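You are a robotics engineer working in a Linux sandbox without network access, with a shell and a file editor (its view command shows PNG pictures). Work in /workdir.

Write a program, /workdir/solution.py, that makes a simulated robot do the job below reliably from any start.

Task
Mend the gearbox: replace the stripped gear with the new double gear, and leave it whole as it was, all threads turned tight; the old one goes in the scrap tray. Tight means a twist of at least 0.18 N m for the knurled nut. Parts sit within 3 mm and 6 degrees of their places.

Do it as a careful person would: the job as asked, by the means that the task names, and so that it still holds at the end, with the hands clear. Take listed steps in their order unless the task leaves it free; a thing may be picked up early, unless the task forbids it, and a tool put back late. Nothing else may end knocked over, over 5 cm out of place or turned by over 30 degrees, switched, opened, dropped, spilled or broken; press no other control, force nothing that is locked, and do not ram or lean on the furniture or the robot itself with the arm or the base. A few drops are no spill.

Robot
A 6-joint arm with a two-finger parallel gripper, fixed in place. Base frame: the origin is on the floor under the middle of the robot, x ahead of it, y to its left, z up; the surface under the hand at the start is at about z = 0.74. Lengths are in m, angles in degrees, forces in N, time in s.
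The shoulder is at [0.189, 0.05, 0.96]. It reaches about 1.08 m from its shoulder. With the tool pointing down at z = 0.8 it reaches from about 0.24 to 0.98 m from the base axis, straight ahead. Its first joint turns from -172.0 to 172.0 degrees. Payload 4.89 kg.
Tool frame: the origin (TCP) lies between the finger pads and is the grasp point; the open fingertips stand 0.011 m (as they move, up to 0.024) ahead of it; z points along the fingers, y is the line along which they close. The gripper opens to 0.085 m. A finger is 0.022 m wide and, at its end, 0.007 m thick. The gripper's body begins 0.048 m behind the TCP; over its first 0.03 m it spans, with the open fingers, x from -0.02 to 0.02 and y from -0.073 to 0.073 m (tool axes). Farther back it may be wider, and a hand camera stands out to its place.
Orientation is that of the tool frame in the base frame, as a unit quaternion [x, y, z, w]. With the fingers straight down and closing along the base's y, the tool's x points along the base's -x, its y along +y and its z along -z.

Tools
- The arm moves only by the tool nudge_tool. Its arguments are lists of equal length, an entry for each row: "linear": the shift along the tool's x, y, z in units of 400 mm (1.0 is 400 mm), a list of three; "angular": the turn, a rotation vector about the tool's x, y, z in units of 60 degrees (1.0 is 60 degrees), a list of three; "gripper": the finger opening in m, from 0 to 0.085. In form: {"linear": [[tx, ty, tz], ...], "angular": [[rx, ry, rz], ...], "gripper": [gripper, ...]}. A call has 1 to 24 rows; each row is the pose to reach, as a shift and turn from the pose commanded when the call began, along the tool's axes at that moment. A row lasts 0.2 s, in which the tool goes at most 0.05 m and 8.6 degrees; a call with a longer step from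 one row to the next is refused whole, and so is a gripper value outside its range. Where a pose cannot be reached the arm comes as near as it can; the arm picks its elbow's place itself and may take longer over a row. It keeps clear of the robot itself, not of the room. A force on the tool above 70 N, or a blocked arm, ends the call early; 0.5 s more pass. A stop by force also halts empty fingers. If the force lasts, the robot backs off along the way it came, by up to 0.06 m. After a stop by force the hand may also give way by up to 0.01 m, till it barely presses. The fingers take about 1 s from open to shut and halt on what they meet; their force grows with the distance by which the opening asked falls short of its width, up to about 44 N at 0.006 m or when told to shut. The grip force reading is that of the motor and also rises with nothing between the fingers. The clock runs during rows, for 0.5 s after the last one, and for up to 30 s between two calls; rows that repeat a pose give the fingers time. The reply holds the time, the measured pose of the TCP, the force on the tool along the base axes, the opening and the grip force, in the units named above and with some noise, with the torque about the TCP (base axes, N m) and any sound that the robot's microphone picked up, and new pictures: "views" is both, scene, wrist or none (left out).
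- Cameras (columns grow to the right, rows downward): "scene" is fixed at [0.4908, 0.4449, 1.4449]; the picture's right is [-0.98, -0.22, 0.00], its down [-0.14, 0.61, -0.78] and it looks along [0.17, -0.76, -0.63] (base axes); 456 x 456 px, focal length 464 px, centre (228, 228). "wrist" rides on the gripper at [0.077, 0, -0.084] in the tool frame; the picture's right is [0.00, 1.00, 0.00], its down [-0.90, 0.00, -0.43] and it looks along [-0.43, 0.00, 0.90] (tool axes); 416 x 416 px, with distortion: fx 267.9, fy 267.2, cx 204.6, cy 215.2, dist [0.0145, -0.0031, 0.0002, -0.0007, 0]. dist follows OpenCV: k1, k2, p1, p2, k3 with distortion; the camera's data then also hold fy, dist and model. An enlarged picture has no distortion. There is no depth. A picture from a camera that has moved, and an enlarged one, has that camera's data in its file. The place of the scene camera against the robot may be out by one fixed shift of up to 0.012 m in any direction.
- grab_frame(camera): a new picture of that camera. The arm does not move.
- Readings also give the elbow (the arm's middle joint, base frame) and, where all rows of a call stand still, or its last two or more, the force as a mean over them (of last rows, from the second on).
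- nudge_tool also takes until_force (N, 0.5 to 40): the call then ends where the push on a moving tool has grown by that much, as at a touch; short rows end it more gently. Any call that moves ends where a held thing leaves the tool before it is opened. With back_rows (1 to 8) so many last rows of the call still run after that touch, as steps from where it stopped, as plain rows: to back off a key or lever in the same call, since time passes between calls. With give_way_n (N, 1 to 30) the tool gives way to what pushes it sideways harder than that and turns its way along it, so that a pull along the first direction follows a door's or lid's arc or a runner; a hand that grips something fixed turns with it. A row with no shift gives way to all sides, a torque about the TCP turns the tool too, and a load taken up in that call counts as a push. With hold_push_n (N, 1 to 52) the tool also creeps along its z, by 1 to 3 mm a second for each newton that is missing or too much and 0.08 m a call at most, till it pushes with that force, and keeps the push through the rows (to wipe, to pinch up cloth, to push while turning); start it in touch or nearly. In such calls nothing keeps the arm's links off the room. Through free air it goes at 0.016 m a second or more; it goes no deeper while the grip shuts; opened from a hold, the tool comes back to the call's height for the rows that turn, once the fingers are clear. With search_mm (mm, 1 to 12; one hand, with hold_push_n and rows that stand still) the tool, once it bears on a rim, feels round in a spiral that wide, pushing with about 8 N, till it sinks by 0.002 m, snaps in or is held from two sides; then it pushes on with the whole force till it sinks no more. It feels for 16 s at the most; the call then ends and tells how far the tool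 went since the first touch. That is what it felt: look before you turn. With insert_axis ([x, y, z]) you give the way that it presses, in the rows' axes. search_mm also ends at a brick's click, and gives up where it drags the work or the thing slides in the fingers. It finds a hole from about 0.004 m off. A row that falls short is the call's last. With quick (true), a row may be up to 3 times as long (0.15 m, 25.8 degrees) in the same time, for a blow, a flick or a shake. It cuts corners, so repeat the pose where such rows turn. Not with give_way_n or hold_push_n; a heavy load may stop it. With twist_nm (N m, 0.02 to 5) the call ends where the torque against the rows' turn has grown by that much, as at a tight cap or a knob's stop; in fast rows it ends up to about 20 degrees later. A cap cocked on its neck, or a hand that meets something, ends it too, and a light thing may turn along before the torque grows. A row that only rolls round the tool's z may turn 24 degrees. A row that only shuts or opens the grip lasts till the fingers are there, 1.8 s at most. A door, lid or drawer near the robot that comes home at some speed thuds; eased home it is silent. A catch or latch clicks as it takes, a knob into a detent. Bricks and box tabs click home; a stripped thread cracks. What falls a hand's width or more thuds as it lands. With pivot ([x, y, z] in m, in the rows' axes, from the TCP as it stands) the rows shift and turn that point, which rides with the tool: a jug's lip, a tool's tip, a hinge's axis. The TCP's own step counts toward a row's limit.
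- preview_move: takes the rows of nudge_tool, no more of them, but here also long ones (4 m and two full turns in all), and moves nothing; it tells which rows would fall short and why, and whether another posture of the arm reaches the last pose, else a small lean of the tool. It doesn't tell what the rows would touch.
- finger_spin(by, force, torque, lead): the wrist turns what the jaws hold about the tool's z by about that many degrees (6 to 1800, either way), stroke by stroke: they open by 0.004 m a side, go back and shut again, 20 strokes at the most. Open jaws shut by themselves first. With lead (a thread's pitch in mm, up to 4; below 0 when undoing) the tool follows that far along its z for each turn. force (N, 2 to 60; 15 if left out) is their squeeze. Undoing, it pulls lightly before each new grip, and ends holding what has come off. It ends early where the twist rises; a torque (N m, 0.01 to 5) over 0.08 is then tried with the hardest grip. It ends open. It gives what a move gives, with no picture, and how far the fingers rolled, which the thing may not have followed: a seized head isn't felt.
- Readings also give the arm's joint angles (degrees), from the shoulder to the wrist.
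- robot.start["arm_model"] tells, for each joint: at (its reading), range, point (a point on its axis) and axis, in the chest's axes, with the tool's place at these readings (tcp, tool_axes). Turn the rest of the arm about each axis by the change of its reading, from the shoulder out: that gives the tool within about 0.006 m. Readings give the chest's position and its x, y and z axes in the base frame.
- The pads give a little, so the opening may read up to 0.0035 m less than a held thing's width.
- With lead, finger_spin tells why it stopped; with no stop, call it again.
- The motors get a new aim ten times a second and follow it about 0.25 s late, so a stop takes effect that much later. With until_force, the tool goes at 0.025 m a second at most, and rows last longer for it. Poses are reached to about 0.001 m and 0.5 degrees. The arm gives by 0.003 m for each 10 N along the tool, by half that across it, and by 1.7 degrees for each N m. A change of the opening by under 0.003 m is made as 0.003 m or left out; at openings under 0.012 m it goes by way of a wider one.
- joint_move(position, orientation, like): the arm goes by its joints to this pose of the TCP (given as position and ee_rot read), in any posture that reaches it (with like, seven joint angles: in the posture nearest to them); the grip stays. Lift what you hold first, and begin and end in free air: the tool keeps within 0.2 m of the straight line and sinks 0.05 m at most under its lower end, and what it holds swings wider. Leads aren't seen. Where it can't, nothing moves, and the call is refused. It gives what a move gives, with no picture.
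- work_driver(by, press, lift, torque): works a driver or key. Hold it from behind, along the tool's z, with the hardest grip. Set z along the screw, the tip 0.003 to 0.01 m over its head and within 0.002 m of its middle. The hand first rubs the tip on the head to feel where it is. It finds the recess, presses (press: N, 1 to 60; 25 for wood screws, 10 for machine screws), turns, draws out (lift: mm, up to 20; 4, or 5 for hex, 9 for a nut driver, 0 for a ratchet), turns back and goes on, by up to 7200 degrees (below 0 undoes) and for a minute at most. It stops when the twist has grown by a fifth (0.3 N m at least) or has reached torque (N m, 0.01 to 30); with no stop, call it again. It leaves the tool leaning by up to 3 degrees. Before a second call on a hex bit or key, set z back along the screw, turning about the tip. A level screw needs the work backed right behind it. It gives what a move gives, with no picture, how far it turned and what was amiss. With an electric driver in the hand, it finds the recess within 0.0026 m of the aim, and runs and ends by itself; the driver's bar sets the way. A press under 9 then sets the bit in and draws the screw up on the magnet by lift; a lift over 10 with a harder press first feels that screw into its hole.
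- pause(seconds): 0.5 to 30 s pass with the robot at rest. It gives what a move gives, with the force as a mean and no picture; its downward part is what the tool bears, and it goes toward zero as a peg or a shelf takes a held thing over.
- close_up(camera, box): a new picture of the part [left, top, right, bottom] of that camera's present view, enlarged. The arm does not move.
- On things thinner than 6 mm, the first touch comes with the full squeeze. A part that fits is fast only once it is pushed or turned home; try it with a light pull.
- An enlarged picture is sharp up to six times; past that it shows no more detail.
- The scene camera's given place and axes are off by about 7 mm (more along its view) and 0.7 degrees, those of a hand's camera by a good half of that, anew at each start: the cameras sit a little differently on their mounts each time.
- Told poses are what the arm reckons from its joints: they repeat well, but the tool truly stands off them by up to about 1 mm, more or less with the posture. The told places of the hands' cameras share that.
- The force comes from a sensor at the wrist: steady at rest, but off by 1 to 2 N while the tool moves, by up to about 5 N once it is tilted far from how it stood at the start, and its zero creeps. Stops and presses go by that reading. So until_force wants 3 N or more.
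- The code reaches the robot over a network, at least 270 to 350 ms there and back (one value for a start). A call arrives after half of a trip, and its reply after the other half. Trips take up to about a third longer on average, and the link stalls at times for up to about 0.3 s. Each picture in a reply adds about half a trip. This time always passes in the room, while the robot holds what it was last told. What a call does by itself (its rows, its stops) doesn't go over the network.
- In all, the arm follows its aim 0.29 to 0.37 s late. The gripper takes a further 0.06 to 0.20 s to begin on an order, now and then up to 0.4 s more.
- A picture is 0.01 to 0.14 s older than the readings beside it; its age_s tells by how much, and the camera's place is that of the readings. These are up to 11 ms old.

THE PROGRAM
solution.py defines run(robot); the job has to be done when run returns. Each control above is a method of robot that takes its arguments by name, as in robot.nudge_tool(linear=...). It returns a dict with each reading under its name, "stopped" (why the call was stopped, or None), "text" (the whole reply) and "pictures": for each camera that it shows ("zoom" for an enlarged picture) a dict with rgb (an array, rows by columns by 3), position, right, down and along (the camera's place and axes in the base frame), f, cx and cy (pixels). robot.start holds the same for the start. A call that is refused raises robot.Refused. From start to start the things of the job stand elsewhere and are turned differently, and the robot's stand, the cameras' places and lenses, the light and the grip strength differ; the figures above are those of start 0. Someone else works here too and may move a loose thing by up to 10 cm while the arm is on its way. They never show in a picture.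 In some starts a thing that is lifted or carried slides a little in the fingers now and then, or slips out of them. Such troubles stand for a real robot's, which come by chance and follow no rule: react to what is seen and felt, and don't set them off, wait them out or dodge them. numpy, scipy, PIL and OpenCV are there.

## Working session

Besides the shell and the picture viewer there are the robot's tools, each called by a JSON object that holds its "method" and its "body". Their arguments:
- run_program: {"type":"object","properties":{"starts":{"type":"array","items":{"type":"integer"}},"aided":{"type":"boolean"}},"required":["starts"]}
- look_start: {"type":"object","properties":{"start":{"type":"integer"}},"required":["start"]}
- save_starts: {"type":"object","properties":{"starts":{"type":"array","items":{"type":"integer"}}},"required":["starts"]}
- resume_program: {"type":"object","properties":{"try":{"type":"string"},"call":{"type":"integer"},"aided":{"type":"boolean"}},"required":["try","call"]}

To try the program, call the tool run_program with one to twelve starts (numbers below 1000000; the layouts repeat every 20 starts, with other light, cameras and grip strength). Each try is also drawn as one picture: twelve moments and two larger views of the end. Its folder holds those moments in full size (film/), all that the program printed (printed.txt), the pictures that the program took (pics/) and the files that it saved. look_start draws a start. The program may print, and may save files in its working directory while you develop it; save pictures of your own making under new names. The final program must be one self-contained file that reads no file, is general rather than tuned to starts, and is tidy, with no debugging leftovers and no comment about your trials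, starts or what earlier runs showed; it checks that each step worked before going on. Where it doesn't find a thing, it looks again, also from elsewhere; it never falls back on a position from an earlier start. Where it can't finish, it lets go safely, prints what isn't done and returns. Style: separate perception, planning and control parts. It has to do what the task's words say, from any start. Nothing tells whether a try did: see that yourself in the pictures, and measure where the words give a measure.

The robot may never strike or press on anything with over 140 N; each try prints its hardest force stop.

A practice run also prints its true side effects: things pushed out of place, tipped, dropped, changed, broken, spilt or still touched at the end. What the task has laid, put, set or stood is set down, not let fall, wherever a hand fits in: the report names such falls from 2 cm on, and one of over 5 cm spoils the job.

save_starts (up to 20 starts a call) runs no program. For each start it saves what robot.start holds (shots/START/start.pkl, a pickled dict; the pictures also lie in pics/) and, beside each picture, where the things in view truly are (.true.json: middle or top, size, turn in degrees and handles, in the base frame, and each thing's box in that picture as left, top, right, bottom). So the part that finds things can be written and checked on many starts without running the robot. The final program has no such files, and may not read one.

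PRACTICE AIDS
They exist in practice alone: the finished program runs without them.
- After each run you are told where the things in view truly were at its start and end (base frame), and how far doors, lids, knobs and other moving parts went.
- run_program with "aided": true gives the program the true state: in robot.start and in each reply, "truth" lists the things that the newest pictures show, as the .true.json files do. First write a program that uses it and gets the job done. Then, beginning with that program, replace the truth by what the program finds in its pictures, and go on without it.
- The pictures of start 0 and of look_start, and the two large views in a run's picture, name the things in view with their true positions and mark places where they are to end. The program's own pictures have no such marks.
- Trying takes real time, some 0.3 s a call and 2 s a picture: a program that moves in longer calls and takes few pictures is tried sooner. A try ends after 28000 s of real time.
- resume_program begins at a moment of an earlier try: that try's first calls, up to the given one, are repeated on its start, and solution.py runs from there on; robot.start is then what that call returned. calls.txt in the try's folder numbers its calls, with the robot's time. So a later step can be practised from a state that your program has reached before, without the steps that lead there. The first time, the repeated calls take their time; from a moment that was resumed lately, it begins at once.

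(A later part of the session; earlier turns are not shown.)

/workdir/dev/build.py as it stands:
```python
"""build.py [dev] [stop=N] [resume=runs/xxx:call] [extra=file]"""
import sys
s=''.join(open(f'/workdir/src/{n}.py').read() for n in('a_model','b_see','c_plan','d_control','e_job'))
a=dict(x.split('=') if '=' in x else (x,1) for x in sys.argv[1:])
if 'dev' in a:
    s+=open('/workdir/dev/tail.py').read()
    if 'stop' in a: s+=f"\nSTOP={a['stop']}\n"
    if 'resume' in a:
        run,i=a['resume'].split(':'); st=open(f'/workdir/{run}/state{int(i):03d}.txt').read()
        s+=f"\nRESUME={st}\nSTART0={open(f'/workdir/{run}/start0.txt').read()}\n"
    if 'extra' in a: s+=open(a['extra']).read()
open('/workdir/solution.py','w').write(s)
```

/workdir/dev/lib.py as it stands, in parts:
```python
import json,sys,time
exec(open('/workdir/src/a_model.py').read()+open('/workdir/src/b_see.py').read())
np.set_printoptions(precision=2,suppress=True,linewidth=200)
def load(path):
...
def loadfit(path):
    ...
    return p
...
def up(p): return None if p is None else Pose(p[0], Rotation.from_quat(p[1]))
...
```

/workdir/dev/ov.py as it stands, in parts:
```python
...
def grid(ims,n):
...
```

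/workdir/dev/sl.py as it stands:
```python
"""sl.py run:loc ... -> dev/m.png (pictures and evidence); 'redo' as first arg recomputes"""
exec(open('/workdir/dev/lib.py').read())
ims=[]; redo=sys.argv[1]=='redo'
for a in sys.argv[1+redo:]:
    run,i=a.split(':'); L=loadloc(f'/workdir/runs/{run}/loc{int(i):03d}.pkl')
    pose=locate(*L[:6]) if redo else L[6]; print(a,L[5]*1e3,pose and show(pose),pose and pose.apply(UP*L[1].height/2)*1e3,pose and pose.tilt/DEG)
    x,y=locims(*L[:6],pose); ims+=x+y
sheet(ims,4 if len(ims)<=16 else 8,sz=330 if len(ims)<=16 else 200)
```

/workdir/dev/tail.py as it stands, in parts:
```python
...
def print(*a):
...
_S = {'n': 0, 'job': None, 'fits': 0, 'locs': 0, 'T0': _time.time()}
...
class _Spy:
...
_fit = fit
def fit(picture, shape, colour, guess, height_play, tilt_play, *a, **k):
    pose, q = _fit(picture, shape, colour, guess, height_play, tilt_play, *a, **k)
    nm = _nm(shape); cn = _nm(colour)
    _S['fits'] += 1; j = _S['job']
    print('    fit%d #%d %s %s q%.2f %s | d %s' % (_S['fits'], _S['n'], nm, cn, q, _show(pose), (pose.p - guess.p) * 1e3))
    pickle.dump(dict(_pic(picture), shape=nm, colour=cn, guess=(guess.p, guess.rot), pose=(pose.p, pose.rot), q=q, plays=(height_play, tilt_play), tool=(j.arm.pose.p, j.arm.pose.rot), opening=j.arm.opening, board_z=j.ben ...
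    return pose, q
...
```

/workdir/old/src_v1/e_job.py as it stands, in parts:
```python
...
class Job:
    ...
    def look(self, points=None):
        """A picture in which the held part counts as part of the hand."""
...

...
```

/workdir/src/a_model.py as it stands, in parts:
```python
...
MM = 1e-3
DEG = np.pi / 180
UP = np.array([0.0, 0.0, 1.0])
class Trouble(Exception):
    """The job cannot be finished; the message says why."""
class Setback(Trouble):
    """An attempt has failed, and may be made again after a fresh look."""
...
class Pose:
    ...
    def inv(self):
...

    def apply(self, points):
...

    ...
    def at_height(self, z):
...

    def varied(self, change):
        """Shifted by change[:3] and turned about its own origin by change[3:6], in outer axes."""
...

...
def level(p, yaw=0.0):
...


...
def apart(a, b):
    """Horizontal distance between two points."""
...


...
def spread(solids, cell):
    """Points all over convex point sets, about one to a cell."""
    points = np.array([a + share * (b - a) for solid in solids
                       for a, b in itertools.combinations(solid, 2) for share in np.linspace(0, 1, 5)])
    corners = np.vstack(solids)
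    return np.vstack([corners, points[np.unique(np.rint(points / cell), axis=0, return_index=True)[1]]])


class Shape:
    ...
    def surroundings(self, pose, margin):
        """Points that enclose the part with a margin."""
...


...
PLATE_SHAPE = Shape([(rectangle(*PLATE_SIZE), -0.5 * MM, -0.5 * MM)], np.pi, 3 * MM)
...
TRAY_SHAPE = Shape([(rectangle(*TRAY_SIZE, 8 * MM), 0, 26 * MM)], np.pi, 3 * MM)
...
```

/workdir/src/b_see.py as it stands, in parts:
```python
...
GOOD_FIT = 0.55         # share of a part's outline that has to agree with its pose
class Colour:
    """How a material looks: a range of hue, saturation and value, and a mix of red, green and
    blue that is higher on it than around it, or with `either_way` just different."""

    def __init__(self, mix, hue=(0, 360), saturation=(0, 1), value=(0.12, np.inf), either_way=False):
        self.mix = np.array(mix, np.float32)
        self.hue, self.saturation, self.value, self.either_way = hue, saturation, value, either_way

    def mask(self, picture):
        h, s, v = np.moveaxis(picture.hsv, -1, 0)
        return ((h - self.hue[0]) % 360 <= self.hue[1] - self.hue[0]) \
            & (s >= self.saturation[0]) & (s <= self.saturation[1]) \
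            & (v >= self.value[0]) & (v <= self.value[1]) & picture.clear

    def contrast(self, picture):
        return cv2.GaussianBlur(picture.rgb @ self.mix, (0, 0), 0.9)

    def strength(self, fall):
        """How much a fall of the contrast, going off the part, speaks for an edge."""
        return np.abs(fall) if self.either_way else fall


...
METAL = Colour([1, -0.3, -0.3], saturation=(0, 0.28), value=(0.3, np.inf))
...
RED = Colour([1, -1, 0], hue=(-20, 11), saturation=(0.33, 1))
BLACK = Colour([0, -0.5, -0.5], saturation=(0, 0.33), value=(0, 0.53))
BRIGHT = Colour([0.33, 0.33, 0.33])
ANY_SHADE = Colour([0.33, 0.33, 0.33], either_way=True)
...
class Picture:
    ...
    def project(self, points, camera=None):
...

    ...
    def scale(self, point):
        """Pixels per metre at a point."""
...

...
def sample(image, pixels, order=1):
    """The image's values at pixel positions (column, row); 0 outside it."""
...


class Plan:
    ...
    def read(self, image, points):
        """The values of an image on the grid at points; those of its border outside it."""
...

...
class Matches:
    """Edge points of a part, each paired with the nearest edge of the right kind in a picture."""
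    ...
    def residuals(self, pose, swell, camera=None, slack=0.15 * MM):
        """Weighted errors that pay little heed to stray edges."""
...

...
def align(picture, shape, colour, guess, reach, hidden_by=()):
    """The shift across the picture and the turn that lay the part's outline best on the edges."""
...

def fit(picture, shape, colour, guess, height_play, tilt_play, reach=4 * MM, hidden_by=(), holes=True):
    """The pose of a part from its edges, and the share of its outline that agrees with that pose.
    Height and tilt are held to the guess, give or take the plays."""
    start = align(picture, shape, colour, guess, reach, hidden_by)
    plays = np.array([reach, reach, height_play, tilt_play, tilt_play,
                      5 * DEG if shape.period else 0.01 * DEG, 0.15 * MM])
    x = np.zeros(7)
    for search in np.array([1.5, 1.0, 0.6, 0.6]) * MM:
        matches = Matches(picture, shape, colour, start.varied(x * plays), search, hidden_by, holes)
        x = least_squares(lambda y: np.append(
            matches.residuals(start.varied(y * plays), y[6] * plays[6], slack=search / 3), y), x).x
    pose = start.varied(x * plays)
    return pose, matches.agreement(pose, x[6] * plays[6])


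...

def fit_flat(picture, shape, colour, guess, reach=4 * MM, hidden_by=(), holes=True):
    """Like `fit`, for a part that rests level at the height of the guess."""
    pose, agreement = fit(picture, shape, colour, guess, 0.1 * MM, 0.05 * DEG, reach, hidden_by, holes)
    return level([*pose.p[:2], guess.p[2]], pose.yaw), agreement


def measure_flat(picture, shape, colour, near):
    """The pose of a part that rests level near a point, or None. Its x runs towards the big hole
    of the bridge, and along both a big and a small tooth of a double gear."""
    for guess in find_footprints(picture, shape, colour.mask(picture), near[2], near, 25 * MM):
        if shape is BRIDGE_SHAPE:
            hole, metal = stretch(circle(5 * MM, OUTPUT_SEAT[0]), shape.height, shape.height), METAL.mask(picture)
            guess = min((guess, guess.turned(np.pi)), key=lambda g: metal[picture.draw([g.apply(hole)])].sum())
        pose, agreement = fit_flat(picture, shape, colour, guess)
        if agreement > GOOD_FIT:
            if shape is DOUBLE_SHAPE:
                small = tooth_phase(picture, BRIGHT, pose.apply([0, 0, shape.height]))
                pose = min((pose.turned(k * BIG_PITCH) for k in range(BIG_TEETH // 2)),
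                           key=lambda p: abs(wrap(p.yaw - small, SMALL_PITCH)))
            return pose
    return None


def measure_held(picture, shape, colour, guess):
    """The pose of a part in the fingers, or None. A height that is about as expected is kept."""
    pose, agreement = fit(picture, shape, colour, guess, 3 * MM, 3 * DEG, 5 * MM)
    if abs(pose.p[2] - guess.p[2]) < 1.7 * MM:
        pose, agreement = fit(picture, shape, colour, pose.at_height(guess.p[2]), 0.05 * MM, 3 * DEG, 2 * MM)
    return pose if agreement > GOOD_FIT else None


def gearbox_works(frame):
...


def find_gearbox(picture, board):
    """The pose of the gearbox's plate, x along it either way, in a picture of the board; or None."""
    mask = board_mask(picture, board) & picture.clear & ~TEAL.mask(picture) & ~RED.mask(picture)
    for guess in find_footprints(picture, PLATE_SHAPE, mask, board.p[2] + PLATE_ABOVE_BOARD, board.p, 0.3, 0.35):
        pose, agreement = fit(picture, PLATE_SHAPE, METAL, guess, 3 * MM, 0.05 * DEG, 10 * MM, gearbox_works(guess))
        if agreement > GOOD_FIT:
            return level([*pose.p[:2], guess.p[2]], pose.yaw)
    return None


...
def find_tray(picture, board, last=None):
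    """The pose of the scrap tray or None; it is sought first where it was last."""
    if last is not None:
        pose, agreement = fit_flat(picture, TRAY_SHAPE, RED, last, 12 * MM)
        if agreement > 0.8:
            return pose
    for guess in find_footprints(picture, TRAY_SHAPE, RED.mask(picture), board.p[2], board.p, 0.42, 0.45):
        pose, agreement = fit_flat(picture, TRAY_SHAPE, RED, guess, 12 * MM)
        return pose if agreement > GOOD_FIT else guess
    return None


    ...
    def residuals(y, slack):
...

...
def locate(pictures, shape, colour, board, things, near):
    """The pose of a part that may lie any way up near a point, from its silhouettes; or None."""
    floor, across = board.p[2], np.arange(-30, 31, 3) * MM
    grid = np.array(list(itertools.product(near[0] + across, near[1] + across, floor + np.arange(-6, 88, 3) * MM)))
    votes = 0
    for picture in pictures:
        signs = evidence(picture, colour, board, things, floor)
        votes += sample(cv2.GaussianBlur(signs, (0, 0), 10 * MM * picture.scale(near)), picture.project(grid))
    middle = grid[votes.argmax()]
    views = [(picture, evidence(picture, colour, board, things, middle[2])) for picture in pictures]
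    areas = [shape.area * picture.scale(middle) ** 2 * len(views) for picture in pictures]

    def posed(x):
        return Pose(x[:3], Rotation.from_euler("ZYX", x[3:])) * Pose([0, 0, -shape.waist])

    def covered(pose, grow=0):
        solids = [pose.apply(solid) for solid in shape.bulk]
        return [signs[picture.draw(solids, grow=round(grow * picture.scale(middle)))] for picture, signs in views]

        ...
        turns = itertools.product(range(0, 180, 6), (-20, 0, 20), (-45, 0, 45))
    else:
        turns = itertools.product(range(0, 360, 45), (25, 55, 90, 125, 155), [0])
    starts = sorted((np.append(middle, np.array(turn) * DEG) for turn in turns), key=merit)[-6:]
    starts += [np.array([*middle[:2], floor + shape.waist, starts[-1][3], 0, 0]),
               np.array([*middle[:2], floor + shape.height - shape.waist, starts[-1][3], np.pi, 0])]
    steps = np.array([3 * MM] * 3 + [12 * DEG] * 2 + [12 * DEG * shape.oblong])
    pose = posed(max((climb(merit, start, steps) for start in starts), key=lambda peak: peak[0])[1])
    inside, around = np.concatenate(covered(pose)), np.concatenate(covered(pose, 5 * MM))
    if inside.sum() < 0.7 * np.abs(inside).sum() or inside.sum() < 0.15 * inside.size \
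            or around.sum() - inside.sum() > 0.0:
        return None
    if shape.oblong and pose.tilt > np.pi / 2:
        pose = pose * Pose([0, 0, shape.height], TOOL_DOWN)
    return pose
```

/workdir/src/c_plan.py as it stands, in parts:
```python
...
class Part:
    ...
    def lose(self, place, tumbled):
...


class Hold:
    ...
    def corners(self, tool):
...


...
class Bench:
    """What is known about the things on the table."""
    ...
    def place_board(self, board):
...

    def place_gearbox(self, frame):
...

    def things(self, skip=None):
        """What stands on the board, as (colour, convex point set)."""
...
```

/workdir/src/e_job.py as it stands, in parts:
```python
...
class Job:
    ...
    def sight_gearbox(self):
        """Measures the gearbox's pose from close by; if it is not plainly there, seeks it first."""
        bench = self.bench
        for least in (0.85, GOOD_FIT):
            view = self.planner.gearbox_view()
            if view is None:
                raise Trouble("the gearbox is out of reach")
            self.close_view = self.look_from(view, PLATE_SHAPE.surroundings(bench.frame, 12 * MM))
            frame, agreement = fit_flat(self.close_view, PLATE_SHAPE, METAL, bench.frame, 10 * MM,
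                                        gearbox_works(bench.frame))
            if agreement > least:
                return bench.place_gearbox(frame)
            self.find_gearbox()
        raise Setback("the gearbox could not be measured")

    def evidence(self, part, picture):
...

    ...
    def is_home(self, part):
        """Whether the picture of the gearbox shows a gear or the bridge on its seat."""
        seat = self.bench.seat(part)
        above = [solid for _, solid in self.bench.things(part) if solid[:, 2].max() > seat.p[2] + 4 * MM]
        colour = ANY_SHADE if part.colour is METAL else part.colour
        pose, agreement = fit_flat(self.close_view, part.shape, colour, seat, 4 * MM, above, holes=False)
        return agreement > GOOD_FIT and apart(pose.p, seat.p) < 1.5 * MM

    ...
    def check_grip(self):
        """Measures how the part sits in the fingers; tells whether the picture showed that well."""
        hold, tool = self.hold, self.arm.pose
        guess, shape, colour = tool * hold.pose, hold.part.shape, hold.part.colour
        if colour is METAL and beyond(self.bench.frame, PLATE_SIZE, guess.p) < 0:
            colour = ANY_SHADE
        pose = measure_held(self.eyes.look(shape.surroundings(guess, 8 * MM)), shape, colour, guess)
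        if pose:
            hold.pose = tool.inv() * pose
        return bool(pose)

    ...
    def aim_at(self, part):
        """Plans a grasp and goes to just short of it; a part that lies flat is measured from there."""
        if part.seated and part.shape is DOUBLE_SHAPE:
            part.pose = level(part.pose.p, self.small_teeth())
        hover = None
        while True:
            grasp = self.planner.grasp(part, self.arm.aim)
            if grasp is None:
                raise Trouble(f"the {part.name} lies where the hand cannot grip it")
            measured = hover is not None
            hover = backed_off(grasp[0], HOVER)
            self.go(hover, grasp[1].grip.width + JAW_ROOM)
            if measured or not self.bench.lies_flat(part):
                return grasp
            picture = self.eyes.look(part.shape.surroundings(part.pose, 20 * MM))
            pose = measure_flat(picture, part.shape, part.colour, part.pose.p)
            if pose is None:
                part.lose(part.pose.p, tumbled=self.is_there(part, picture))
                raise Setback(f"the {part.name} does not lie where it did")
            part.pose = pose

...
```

View /workdir/dev/m.png

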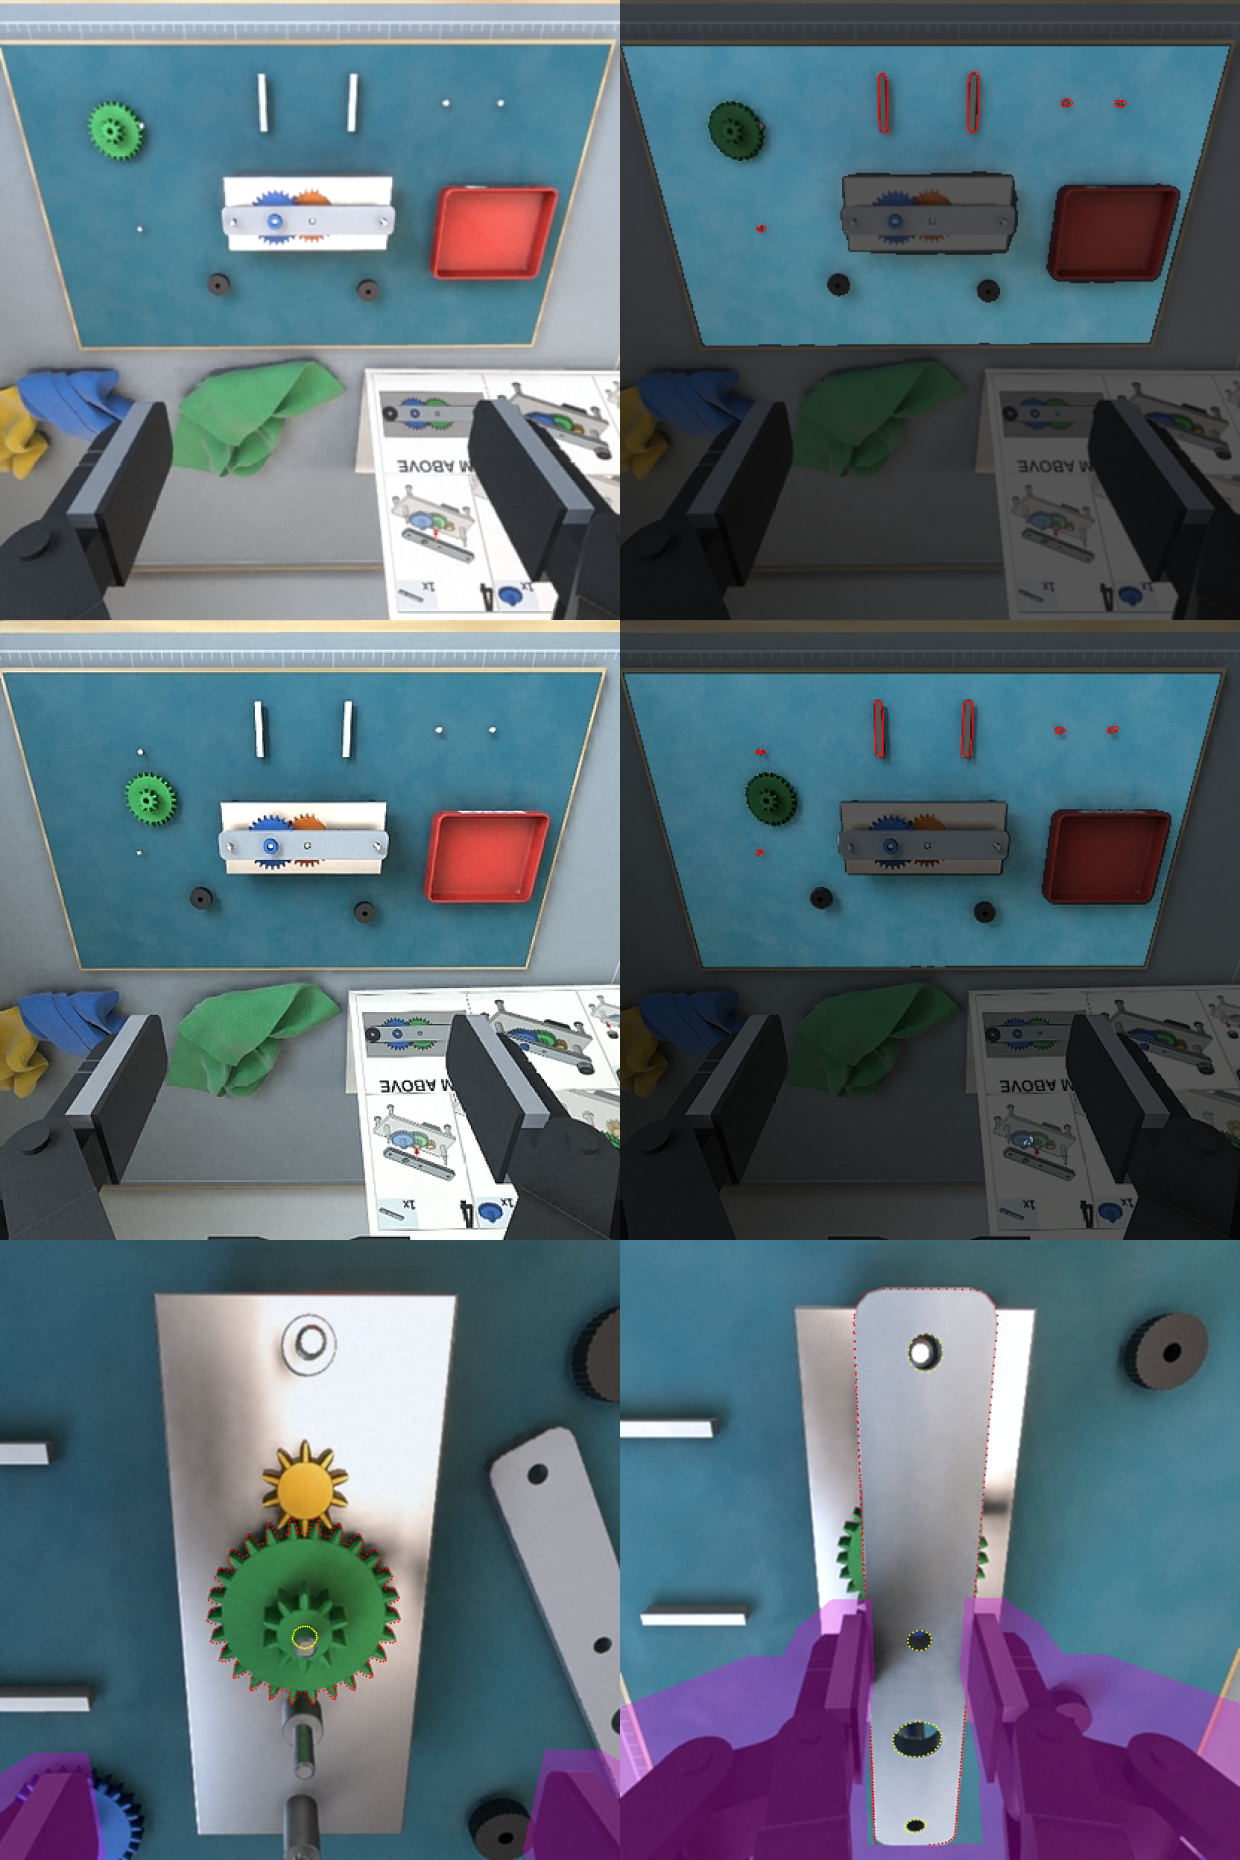

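```bash
cd /workdir && python3 - <<'E'
def sub(p,*pairs):
    s=open(p).read()
    for a,b in zip(pairs[::2],pairs[1::2]):
        assert s.count(a)==1,(p,a,s.count(a)); s=s.replace(a,b)
    open(p,'w').write(s)
open('dev/ed.py','w').write('''def sub(p,*pairs):
    p='/workdir/src/'+p+'.py'; s=open(p).read()
    for a,b in zip(pairs[::2],pairs[1::2]):
        assert s.count(a)==1,(p,a,s.count(a)); s=s.replace(a,b)
    open(p,'w').write(s)
''')
sub('src/a_model.py','''    points = np.array([a + share * (b - a) for solid in solids
                       for a, b in itertools.combinations(solid, 2) for share in np.linspace(0, 1, 5)])
''','''    points = np.vstack([np.linspace(a, b, 2 + int(np.linalg.norm(b - a) / cell))
                        for solid in solids for a, b in itertools.combinations(solid, 2)])
''')
sub('src/b_see.py',
'''    """How a material looks: a range of hue, saturation and value, and a mix of red, green and
    blue that is higher on it than around it, or with `either_way` just different."""

    def __init__(self, mix, hue=(0, 360), saturation=(0, 1), value=(0.12, np.inf), either_way=False):
        self.mix = np.array(mix, np.float32)
        self.hue, self.saturation, self.value, self.either_way = hue, saturation, value, either_way

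    def mask(self, picture):
        h, s, v = np.moveaxis(picture.hsv, -1, 0)
        return ((h - self.hue[0]) % 360 <= self.hue[1] - self.hue[0]) \\
            & (s >= self.saturation[0]) & (s <= self.saturation[1]) \\
            & (v >= self.value[0]) & (v <= self.value[1]) & picture.clear
''','''    """How a material looks: a range of hue, saturation and value, or any value below `gloom`; and a
    mix of red, green and blue that is higher on it than around it, or with `either_way` just different."""

    def __init__(self, mix, hue=(0, 360), saturation=(0, 1), value=(0.12, np.inf), gloom=0, either_way=False):
        self.mix, self.either_way = np.array(mix, np.float32), either_way
        self.hue, self.saturation, self.value, self.gloom = hue, saturation, value, gloom

    def mask(self, picture):
        h, s, v = np.moveaxis(picture.hsv, -1, 0)
        within = ((h - self.hue[0]) % 360 <= self.hue[1] - self.hue[0]) \\
            & (s >= self.saturation[0]) & (s <= self.saturation[1]) & (v >= self.value[0]) & (v <= self.value[1])
        return (within | (v < self.gloom)) & picture.clear
''',
"value=(0, 0.53))","value=(0, 0.53), gloom=0.2)",
'''def fit(picture, shape, colour, guess, height_play, tilt_play, reach=4 * MM, hidden_by=(), holes=True):
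    """The pose of a part from its edges, and the share of its outline that agrees with that pose.
    Height and tilt are held to the guess, give or take the plays."""
    start = align(picture, shape, colour, guess, reach, hidden_by)
    plays = np.array([reach, reach, height_play, tilt_play, tilt_play,
                      5 * DEG if shape.period else 0.01 * DEG, 0.15 * MM])
    x = np.zeros(7)
    for search in np.array([1.5, 1.0, 0.6, 0.6]) * MM:
        matches = Matches(picture, shape, colour, start.varied(x * plays), search, hidden_by, holes)
        x = least_squares(lambda y: np.append(
            matches.residuals(start.varied(y * plays), y[6] * plays[6], slack=search / 3), y), x).x
    pose = start.varied(x * plays)
    return pose, matches.agreement(pose, x[6] * plays[6])
''','''def fit(picture, shape, colour, guess, reach, height_play=0.0, hinge=(0, 0, 0), hidden_by=(), holes=True):
    """The pose of a part from its edges, and the share of its outline that agrees with that pose.
    Its height is that of the guess, give or take the play; it may tilt a little about the hinge's direction."""
    start = align(picture, shape, colour, guess, reach, hidden_by)
    spin = start.rot.apply(UP) * bool(shape.period)

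    def unpack(y):
        turn = y[3] * 3 * DEG * np.array(hinge) + y[4] * 5 * DEG * spin
        return start.varied([y[0] * reach, y[1] * reach, y[2] * height_play, *turn]), y[5] * 0.15 * MM

    x = np.zeros(6)
    for search in np.array([1.5, 1.0, 0.6, 0.6]) * MM:
        matches = Matches(picture, shape, colour, unpack(x)[0], search, hidden_by, holes)
        x = least_squares(lambda y: np.append(matches.residuals(*unpack(y), slack=search / 3), y), x).x
    return unpack(x)[0], matches.agreement(*unpack(x))
''',
'''def fit_flat(picture, shape, colour, guess, reach=4 * MM, hidden_by=(), holes=True):
    """Like `fit`, for a part that rests level at the height of the guess."""
    pose, agreement = fit(picture, shape, colour, guess, 0.1 * MM, 0.05 * DEG, reach, hidden_by, holes)
    return level([*pose.p[:2], guess.p[2]], pose.yaw), agreement


''','',
"fit_flat(picture, shape, colour, guess)","fit(picture, shape, colour, guess, 4 * MM)",
'''def measure_held(picture, shape, colour, guess):
    """The pose of a part in the fingers, or None. A height that is about as expected is kept."""
    pose, agreement = fit(picture, shape, colour, guess, 3 * MM, 3 * DEG, 5 * MM)
    if abs(pose.p[2] - guess.p[2]) < 1.7 * MM:
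        pose, agreement = fit(picture, shape, colour, pose.at_height(guess.p[2]), 0.05 * MM, 3 * DEG, 2 * MM)
''','''def measure_held(picture, shape, colour, guess, hinge):
    """The pose of a part in fingers that close along `hinge`, or None. A height about as expected is kept."""
    pose, agreement = fit(picture, shape, colour, guess, 5 * MM, 3 * MM, hinge)
    if abs(pose.p[2] - guess.p[2]) < 1.7 * MM:
        pose, agreement = fit(picture, shape, colour, pose.at_height(guess.p[2]), 2 * MM, hinge=hinge)
''',
"fit(picture, PLATE_SHAPE, METAL, guess, 3 * MM, 0.05 * DEG, 10 * MM, gearbox_works(guess))","fit(picture, PLATE_SHAPE, METAL, guess, 10 * MM, 3 * MM, hidden_by=gearbox_works(guess))",
"            return level([*pose.p[:2], guess.p[2]], pose.yaw)\n    return None","            return pose.at_height(guess.p[2])\n    return None",
"fit_flat(picture, TRAY_SHAPE, RED, last, 12 * MM)","fit(picture, TRAY_SHAPE, RED, last, 12 * MM)",
"fit_flat(picture, TRAY_SHAPE, RED, guess, 12 * MM)","fit(picture, TRAY_SHAPE, RED, guess, 12 * MM)",
'''    votes = 0
    for picture in pictures:
        signs = evidence(picture, colour, board, things, floor)
        votes += sample(cv2.GaussianBlur(signs, (0, 0), 10 * MM * picture.scale(near)), picture.project(grid))
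    middle = grid[votes.argmax()]
''','''    votes = [sample(cv2.GaussianBlur(evidence(picture, colour, board, things, floor).clip(0), (0, 0),
                                     10 * MM * picture.scale(near)), picture.project(grid)) for picture in pictures]
    middle = grid[(np.sum(votes, axis=0) - np.max(votes, axis=0)).argmax()]
''',
'''    inside, around = np.concatenate(covered(pose)), np.concatenate(covered(pose, 5 * MM))
    if inside.sum() < 0.7 * np.abs(inside).sum() or inside.sum() < 0.15 * inside.size \\
            or around.sum() - inside.sum() > 0.0:
        return None
''','''    inside, around = np.concatenate(covered(pose)), np.concatenate(covered(pose, 5 * MM))
    witnesses = sum(signs.sum() > 0.25 * area / len(views) for signs, area in zip(covered(pose), areas))
    if witnesses < 2 or inside.sum() < 0.6 * np.abs(inside).sum() or around.sum() > inside.sum():
        return None
''')
sub('src/e_job.py',
'''fit_flat(self.close_view, PLATE_SHAPE, METAL, bench.frame, 10 * MM,
                                        gearbox_works(bench.frame))''','''fit(self.close_view, PLATE_SHAPE, METAL, bench.frame, 10 * MM,
                                   hidden_by=gearbox_works(bench.frame))''',
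'''fit_flat(self.close_view, part.shape, colour, seat, 4 * MM, above, holes=False)
        return agreement > GOOD_FIT and''','''fit(self.close_view, part.shape, colour, seat, 4 * MM, hidden_by=above, holes=False)
        return agreement > (GOOD_FIT if colour is ANY_SHADE else 0.4) and''',
'''        pose = measure_held(self.eyes.look(shape.surroundings(guess, 8 * MM)), shape, colour, guess)
''','''        picture = self.eyes.look(shape.surroundings(guess, 8 * MM))
        pose = measure_held(picture, shape, colour, guess, tool.rot.apply([0, 1, 0]))
''',
'''                raise Trouble(f"the {part.name} lies where the hand cannot grip it")
''','''                part.lose(part.pose.p, tumbled=True)
                raise Setback(f"the {part.name} lies where the hand cannot grip it")
''')
s=open('dev/tail.py').read()
s=s.replace("def fit(picture, shape, colour, guess, height_play, tilt_play, *a, **k):\n    pose, q = _fit(picture, shape, colour, guess, height_play, tilt_play, *a, **k)","def fit(picture, shape, colour, guess, *a, **k):\n    pose, q = _fit(picture, shape, colour, guess, *a, **k)").replace("plays=(height_play, tilt_play)","plays=(a, k)")
open('dev/tail.py','w').write(s)
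E
grep -n "fit_flat" src/*; python3 dev/sl.py redo 015_start4:1 015_start3:1 015_start13:1; python3 dev/sim.py 13 8 | cut -c1-140
```

```text
015_start4:1 [ 694.35 -395.85  760.83] [ 699.79 -401.66  750.08] yaw -179.25 tilt [0. 0.] [ 699.79 -401.66  757.08] 0.0
015_start3:1 [ 763.06 -430.33  760.43] [ 764.88 -432.21  750.24] yaw 90.75 tilt [0.75 0.01] [ 764.93 -432.21  754.24] 0.749999999999654
015_start13:1 [ 633.33 -447.    800.33] [ 635.17 -446.69  787.58] yaw 59.25 tilt [0.51 0.86] [ 635.26 -446.54  797.58] 0.9999999999999002
start 13 [ 635. -450.  785.] setup 0.6 5 4 4 5946
  off knurled nut [  0.  -73.   59.5] y90 s0 tw-48 True [-0.  -0.  26.5] -> [  -5.  -132.    -8.4] y90 s0 tw-44 0.1 0.4
  off knurled nut [ 0.  73.  59.5] y90 s0 tw-57 True [-0.  -0.  26.5] -> [94.  66.  -8.4] y150 s0 tw-0 0.1 0.4
  off bearing bridge [ 0.   0.  49.6] y90 s0 tw-52 True [-0.  -0.  24.6] -> [103.  -60.  -10.3] y90 s0 tw-53 0.1 0.5
  off output gear [  0.  -32.6  48. ] y90 s0 tw-50 True [-0. -0. 35.] -> [ -86.  -105.     0.1] y120 s0 tw-11 0.2 0.3
  off stripped gear [ 0.   3.7 36.3] y90 s0 tw-52 True [-0.  -0.  33.3] -> [ 25.  205.    2.3] y90 s0 tw-68 0.2 0.0
  on  new double gear [ -80.  -197.    -1.7] y111 s0 tw-16 True [ 0.  -0.  33.3] -> [ 0.   3.7 36.3] y87 s0 tw-55 True 0.2 0.0
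  on  output gear [ -86.  -105.     0.1] y90 s0 tw-41 True [-0. -0. 35.] -> [  0.  -32.6  48. ] y88 s0 tw-52 True 0.2 0.0
  on  bearing bridge [103.  -60.  -10.3] y90 s0 tw-53 True [-0.  -0.  24.6] -> [ 0.   0.  49.6] y90 s0 tw-52 True 0.1 0.0
  on  knurled nut [94.  66.  -8.4] y90 s0 tw-60 True [-0.  -0.  26.5] -> [ 0.  73.  59.5] y85 s0 tw-61 True 0.1 0.0
  on  knurled nut [  -5.  -132.    -8.4] y90 s0 tw-44 True [-0.  -0.  26.5] -> [  0.  -73.   59.5] y90 s0 tw-48 True 0.1 0.0
start 8 [ 635. -550.  785.] setup 0.6 5 4 4 5947
  off knurled nut [  0.  -73.   59.5] y90 s0 tw-43 True [-0.  -0.  26.5] -> [  -5.  -132.    -8.4] y90 s0 tw-40 0.1 0.3
  off knurled nut [ 0.  73.  59.5] y90 s0 tw-50 True [-0.  -0.  26.5] -> [94.  75.  -8.4] y150 s0 tw5 0.1 0.3
  off bearing bridge [ 0.   0.  49.6] y90 s0 tw-46 True [-0.  -0.  24.6] -> [103.  -24.  -10.3] y120 s0 tw-20 0.1 0.3
  off output gear [  0.  -32.6  48. ] y90 s0 tw-45 True [-0. -0. 35.] -> [ -86.  -105.     0.1] y120 s0 tw-7 0.2 0.2
  off stripped gear [ 0.   3.7 36.3] y90 s0 tw-46 True [-0.  -0.  33.3] -> [-21.  165.    2.3] y90 s0 tw-55 0.2 0.0
  on  new double gear [  79.  -226.4    1.6] y122 s28 tw-8 False [15.6 -0.  33.2] -> [-77.    3.    1.7] y150 s28 tw18 True 1.8 0.5
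  on  new double gear [-75.4   2.1  -1.6] y150 s0 tw18 True [-0.  -0.  33.3] -> [ 0.   3.7 36.3] y96 s0 tw-41 True 0.3 0.0
  on  output gear [ -86.  -105.     0.1] y90 s0 tw-37 True [-0. -0. 35.] -> [  0.  -32.6  48. ] y88 s0 tw-47 True 0.2 0.0
  on  bearing bridge [103.  -24.  -10.3] y120 s0 tw-20 True [-0.  -0.  24.6] -> [ 0.   0.  49.6] y90 s0 tw-46 True 0.1 0.0
  on  knurled nut [94.  75.  -8.4] y90 s0 tw-55 True [-0.  -0.  26.5] -> [ 0.  73.  59.5] y85 s0 tw-55 True 0.1 0.0
  on  knurled nut [  -5.  -132.    -8.4] y90 s0 tw-40 True [-0.  -0.  26.5] -> [  0.  -73.   59.5] y90 s0 tw-43 True 0.1 0.0
```

View /workdir/dev/m.png

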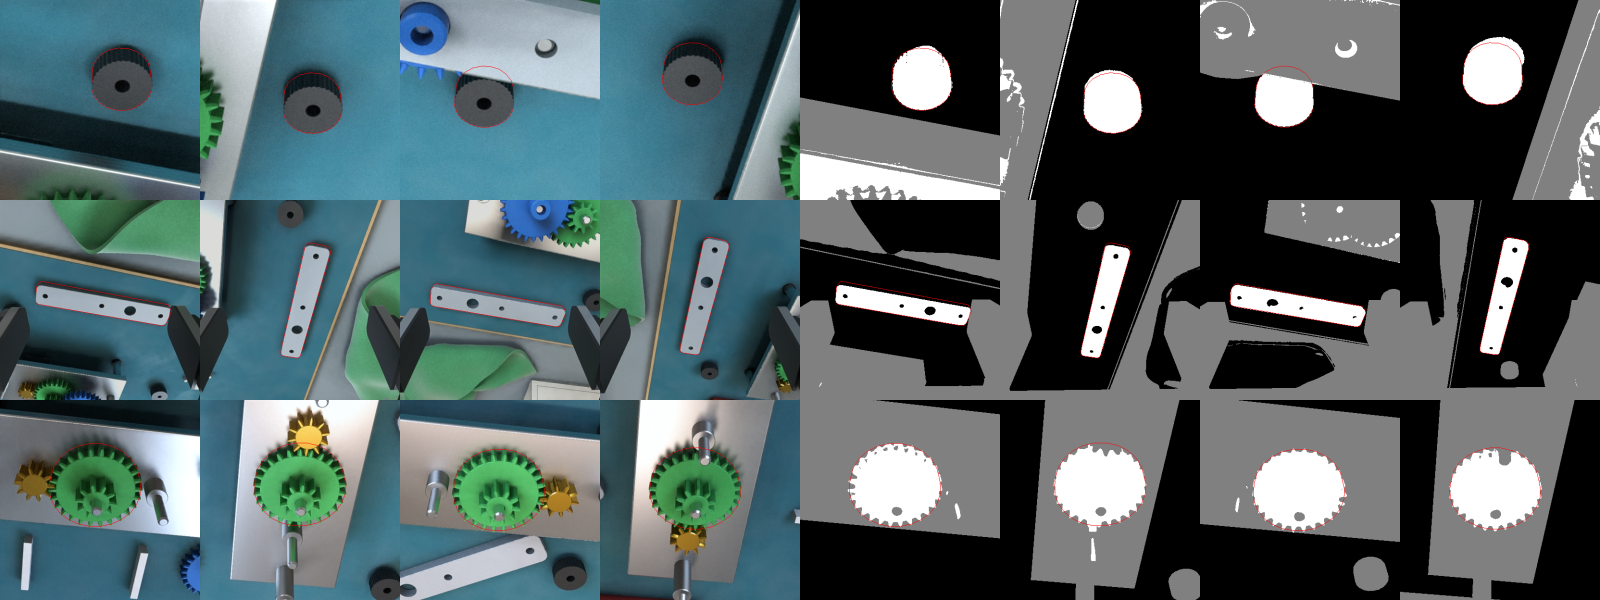

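```bash
cd /workdir && cat > dev/t7.py <<'E'
exec(open('/workdir/dev/lib.py').read()); exec(open('/workdir/src/c_plan.py').read())
import glob
def bench_of(st):
    b=Bench(); b.board_z=st['z']; board,b.frame,b.tray,_=map(up,st['poses']); b.place_board(board); b.fixtures=[np.array(f) for f in st['fixtures']]
    for p,(s,q,last,t) in zip(b.parts,st['parts']): p.seated=s; p.pose=up(q)
    return b
if __name__=='__main__':
 for run in sys.argv[1:]:
  for f in sorted(glob.glob(f'/workdir/runs/{run}/fit*.pkl')):
    d=pickle.load(open(f,'rb'))
    if d['shape']!='PLATE_SHAPE' or d['state']['poses'][2] is None: continue
    p=loadfit(f); b=bench_of(d['state']); b.place_gearbox(level(p.pose.p,p.pose.yaw).at_height(b.plate_z)); out=[]
    for part in (b.new,b.output,b.bridge):
        if b.bridge.seated and part is not b.bridge: continue
        seat=b.seat(part); above=[s for _,s in b.things(part) if s[:,2].max()>seat.p[2]+4*MM]
        colour=ANY_SHADE if part.colour is METAL else part.colour
        pose,q=fit(p,part.shape,colour,seat,4*MM,hidden_by=above,holes=False)
        out.append('%s %s q%.2f d%.1f'%(part.name[:6],'S' if part.seated else '?' if part.pose is None else '-',q,apart(pose.p,seat.p)*1e3))
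    print(run,f[-7:-4],d['state']['left'],' | '.join(out))
E
python3 dev/t7.py 015_start13 015_start4 > /tmp/a.txt & python3 dev/t7.py 015_start3 015_start14 > /tmp/b.txt; wait; cat /tmp/a.txt /tmp/b.txt
```

```text
015_start13 005 10 bearin S q0.91 d1.0
015_start13 007 9 bearin S q0.92 d0.5
015_start13 009 8 new do - q0.20 d0.5 | output S q0.69 d0.4 | bearin - q0.21 d4.9
015_start13 011 7 new do - q0.09 d3.1 | output - q0.03 d4.5 | bearin - q0.13 d4.2
015_start13 013 6 new do - q0.00 d4.7 | output - q0.00 d5.3 | bearin - q0.08 d4.9
015_start13 020 5 new do ? q0.64 d0.7 | output - q0.03 d4.5 | bearin - q0.15 d4.1
015_start13 028 4 new do S q0.53 d0.8 | output ? q0.71 d0.4 | bearin - q0.24 d5.1
015_start13 032 3 new do S q0.65 d0.8 | output S q0.72 d0.4 | bearin - q0.23 d5.1
015_start13 039 3 new do S q0.63 d0.8 | output S q0.73 d0.4 | bearin - q0.24 d5.0
015_start13 046 3 new do S q0.61 d0.8 | output S q0.71 d0.4 | bearin - q0.21 d5.2
015_start13 053 3 new do S q0.47 d0.2 | output S q0.46 d0.6 | bearin ? q0.92 d0.5
015_start13 061 2 bearin S q0.94 d1.2
015_start13 068 1 bearin S q0.94 d2.0
015_start4 005 10 bearin S q0.82 d1.6
015_start4 007 9 bearin S q0.90 d0.3
015_start4 009 8 new do - q0.30 d3.2 | output S q0.69 d0.1 | bearin - q0.20 d4.4
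015_start4 011 7 new do - q0.35 d0.3 | output - q0.03 d2.8 | bearin - q0.19 d5.6
015_start4 013 6 new do - q0.00 d5.1 | output - q0.00 d3.3 | bearin - q0.13 d5.3
015_start4 020 5 new do ? q0.67 d1.0 | output - q0.10 d5.7 | bearin - q0.22 d6.0
015_start4 028 4 new do S q0.60 d1.1 | output ? q0.69 d0.2 | bearin - q0.23 d4.9
015_start4 036 3 new do S q0.38 d0.8 | output S q0.42 d0.3 | bearin ? q0.79 d0.1
015_start4 040 2 bearin S q0.77 d0.1
015_start3 005 10 bearin S q0.80 d1.3
015_start3 007 9 bearin S q0.82 d0.5
015_start3 009 8 new do - q0.25 d0.4 | output S q0.72 d0.5 | bearin - q0.18 d5.3
015_start3 011 7 new do - q0.50 d0.5 | output - q0.05 d4.9 | bearin - q0.12 d3.8
015_start3 013 6 new do - q0.00 d4.3 | output - q0.00 d3.5 | bearin - q0.13 d7.4
015_start3 020 5 new do ? q0.55 d0.5 | output - q0.09 d7.8 | bearin - q0.14 d5.8
015_start3 028 4 new do S q0.54 d1.1 | output ? q0.78 d0.3 | bearin - q0.20 d4.8
015_start3 034 3 new do S q0.66 d1.2 | output S q0.77 d0.4 | bearin ? q0.15 d4.7
015_start3 041 3 new do S q0.42 d0.6 | output S q0.50 d0.3 | bearin ? q0.81 d0.4
015_start3 044 2 bearin S q0.80 d0.4
015_start3 051 2 bearin S q0.82 d1.0
015_start3 058 1 bearin S q0.78 d1.1
015_start14 005 10 bearin S q0.91 d2.3
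015_start14 007 9 bearin S q0.92 d0.2
015_start14 009 8 new do - q0.30 d3.8 | output S q0.87 d0.4 | bearin - q0.18 d4.9
015_start14 011 7 new do - q0.15 d3.8 | output - q0.06 d2.1 | bearin - q0.24 d5.4
015_start14 013 6 new do - q0.00 d3.8 | output - q0.00 d5.1 | bearin - q0.13 d5.1
015_start14 020 5 new do ? q0.66 d1.4 | output - q0.07 d6.7 | bearin - q0.21 d4.5
015_start14 028 4 new do S q0.55 d1.4 | output ? q0.88 d0.4 | bearin - q0.18 d4.6
015_start14 036 3 new do S q0.47 d0.6 | output S q0.55 d0.5 | bearin ? q0.90 d0.5
015_start14 044 2 bearin S q0.92 d1.1
015_start14 051 1 bearin S q0.89 d1.1
```

```bash
cd /workdir && python3 - <<'E'
exec(open('dev/ed.py').read())
sub('e_job',"apart(pose.p, seat.p) < 1.5 * MM","apart(pose.p, seat.p) < 2.2 * MM")
E
cat > dev/torture.py <<'E'

# practice harness: lets parts go on purpose
_T = {'left': 4, 'p': 0.11, 'rng': None}
_ga = _Spy.__getattr__
def _ga2(s, name):
    f = _ga(s, name)
    if name != 'nudge_tool': return f
    def call(**k):
        j = _S['job']
        if _T['rng'] is None: _T['rng'] = np.random.default_rng(int(s.start['pictures']['wrist']['rgb'].sum()) + _S['n'])
        rng = _T['rng']; n = len(k['linear'])
        free = not (set(k) - {'linear', 'angular', 'gripper', 'until_force', 'give_way_n'})
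        if j.hold and j.arm.held_width and free and n >= 4 and _T['left'] and k['gripper'][0] == 0:
            i = int(rng.integers(1, n - 1)); dz = -k['linear'][i][2] * 0.4
            low = j.hold.corners(j.arm.aim)[:, 2].min() + dz - j.bench.board_z
            down = k['linear'][-1][2] * 0.4 > 0.005
            if low > 0.02 and rng.random() < _T['p'] * (0.3 if down else 1):
                _T['left'] -= 1; m = min(n, i + 3); w = min(j.arm.held_width + 0.007, 0.085)
                k = dict(linear=k['linear'][:m] + [k['linear'][m - 1]] * 2, angular=k['angular'][:m] + [k['angular'][m - 1]] * 2, gripper=[0.0] * i + [w] * (m + 2 - i))
                r = dict(f(**k)); r['stopped'] = 'the held thing left the tool'; j.arm.grip = w
                print('TORTURE drop', j.hold.part.name, 'from %.0f mm' % (low * 1e3), 'rel', (j.bench.frame.inv().apply(r['position'])[:2] * 1e3).round()); return r
        return f(**k)
    return call
_Spy.__getattr__ = _ga2
E
python3 dev/build.py dev extra=dev/torture.py
```

```text
(no output)
```

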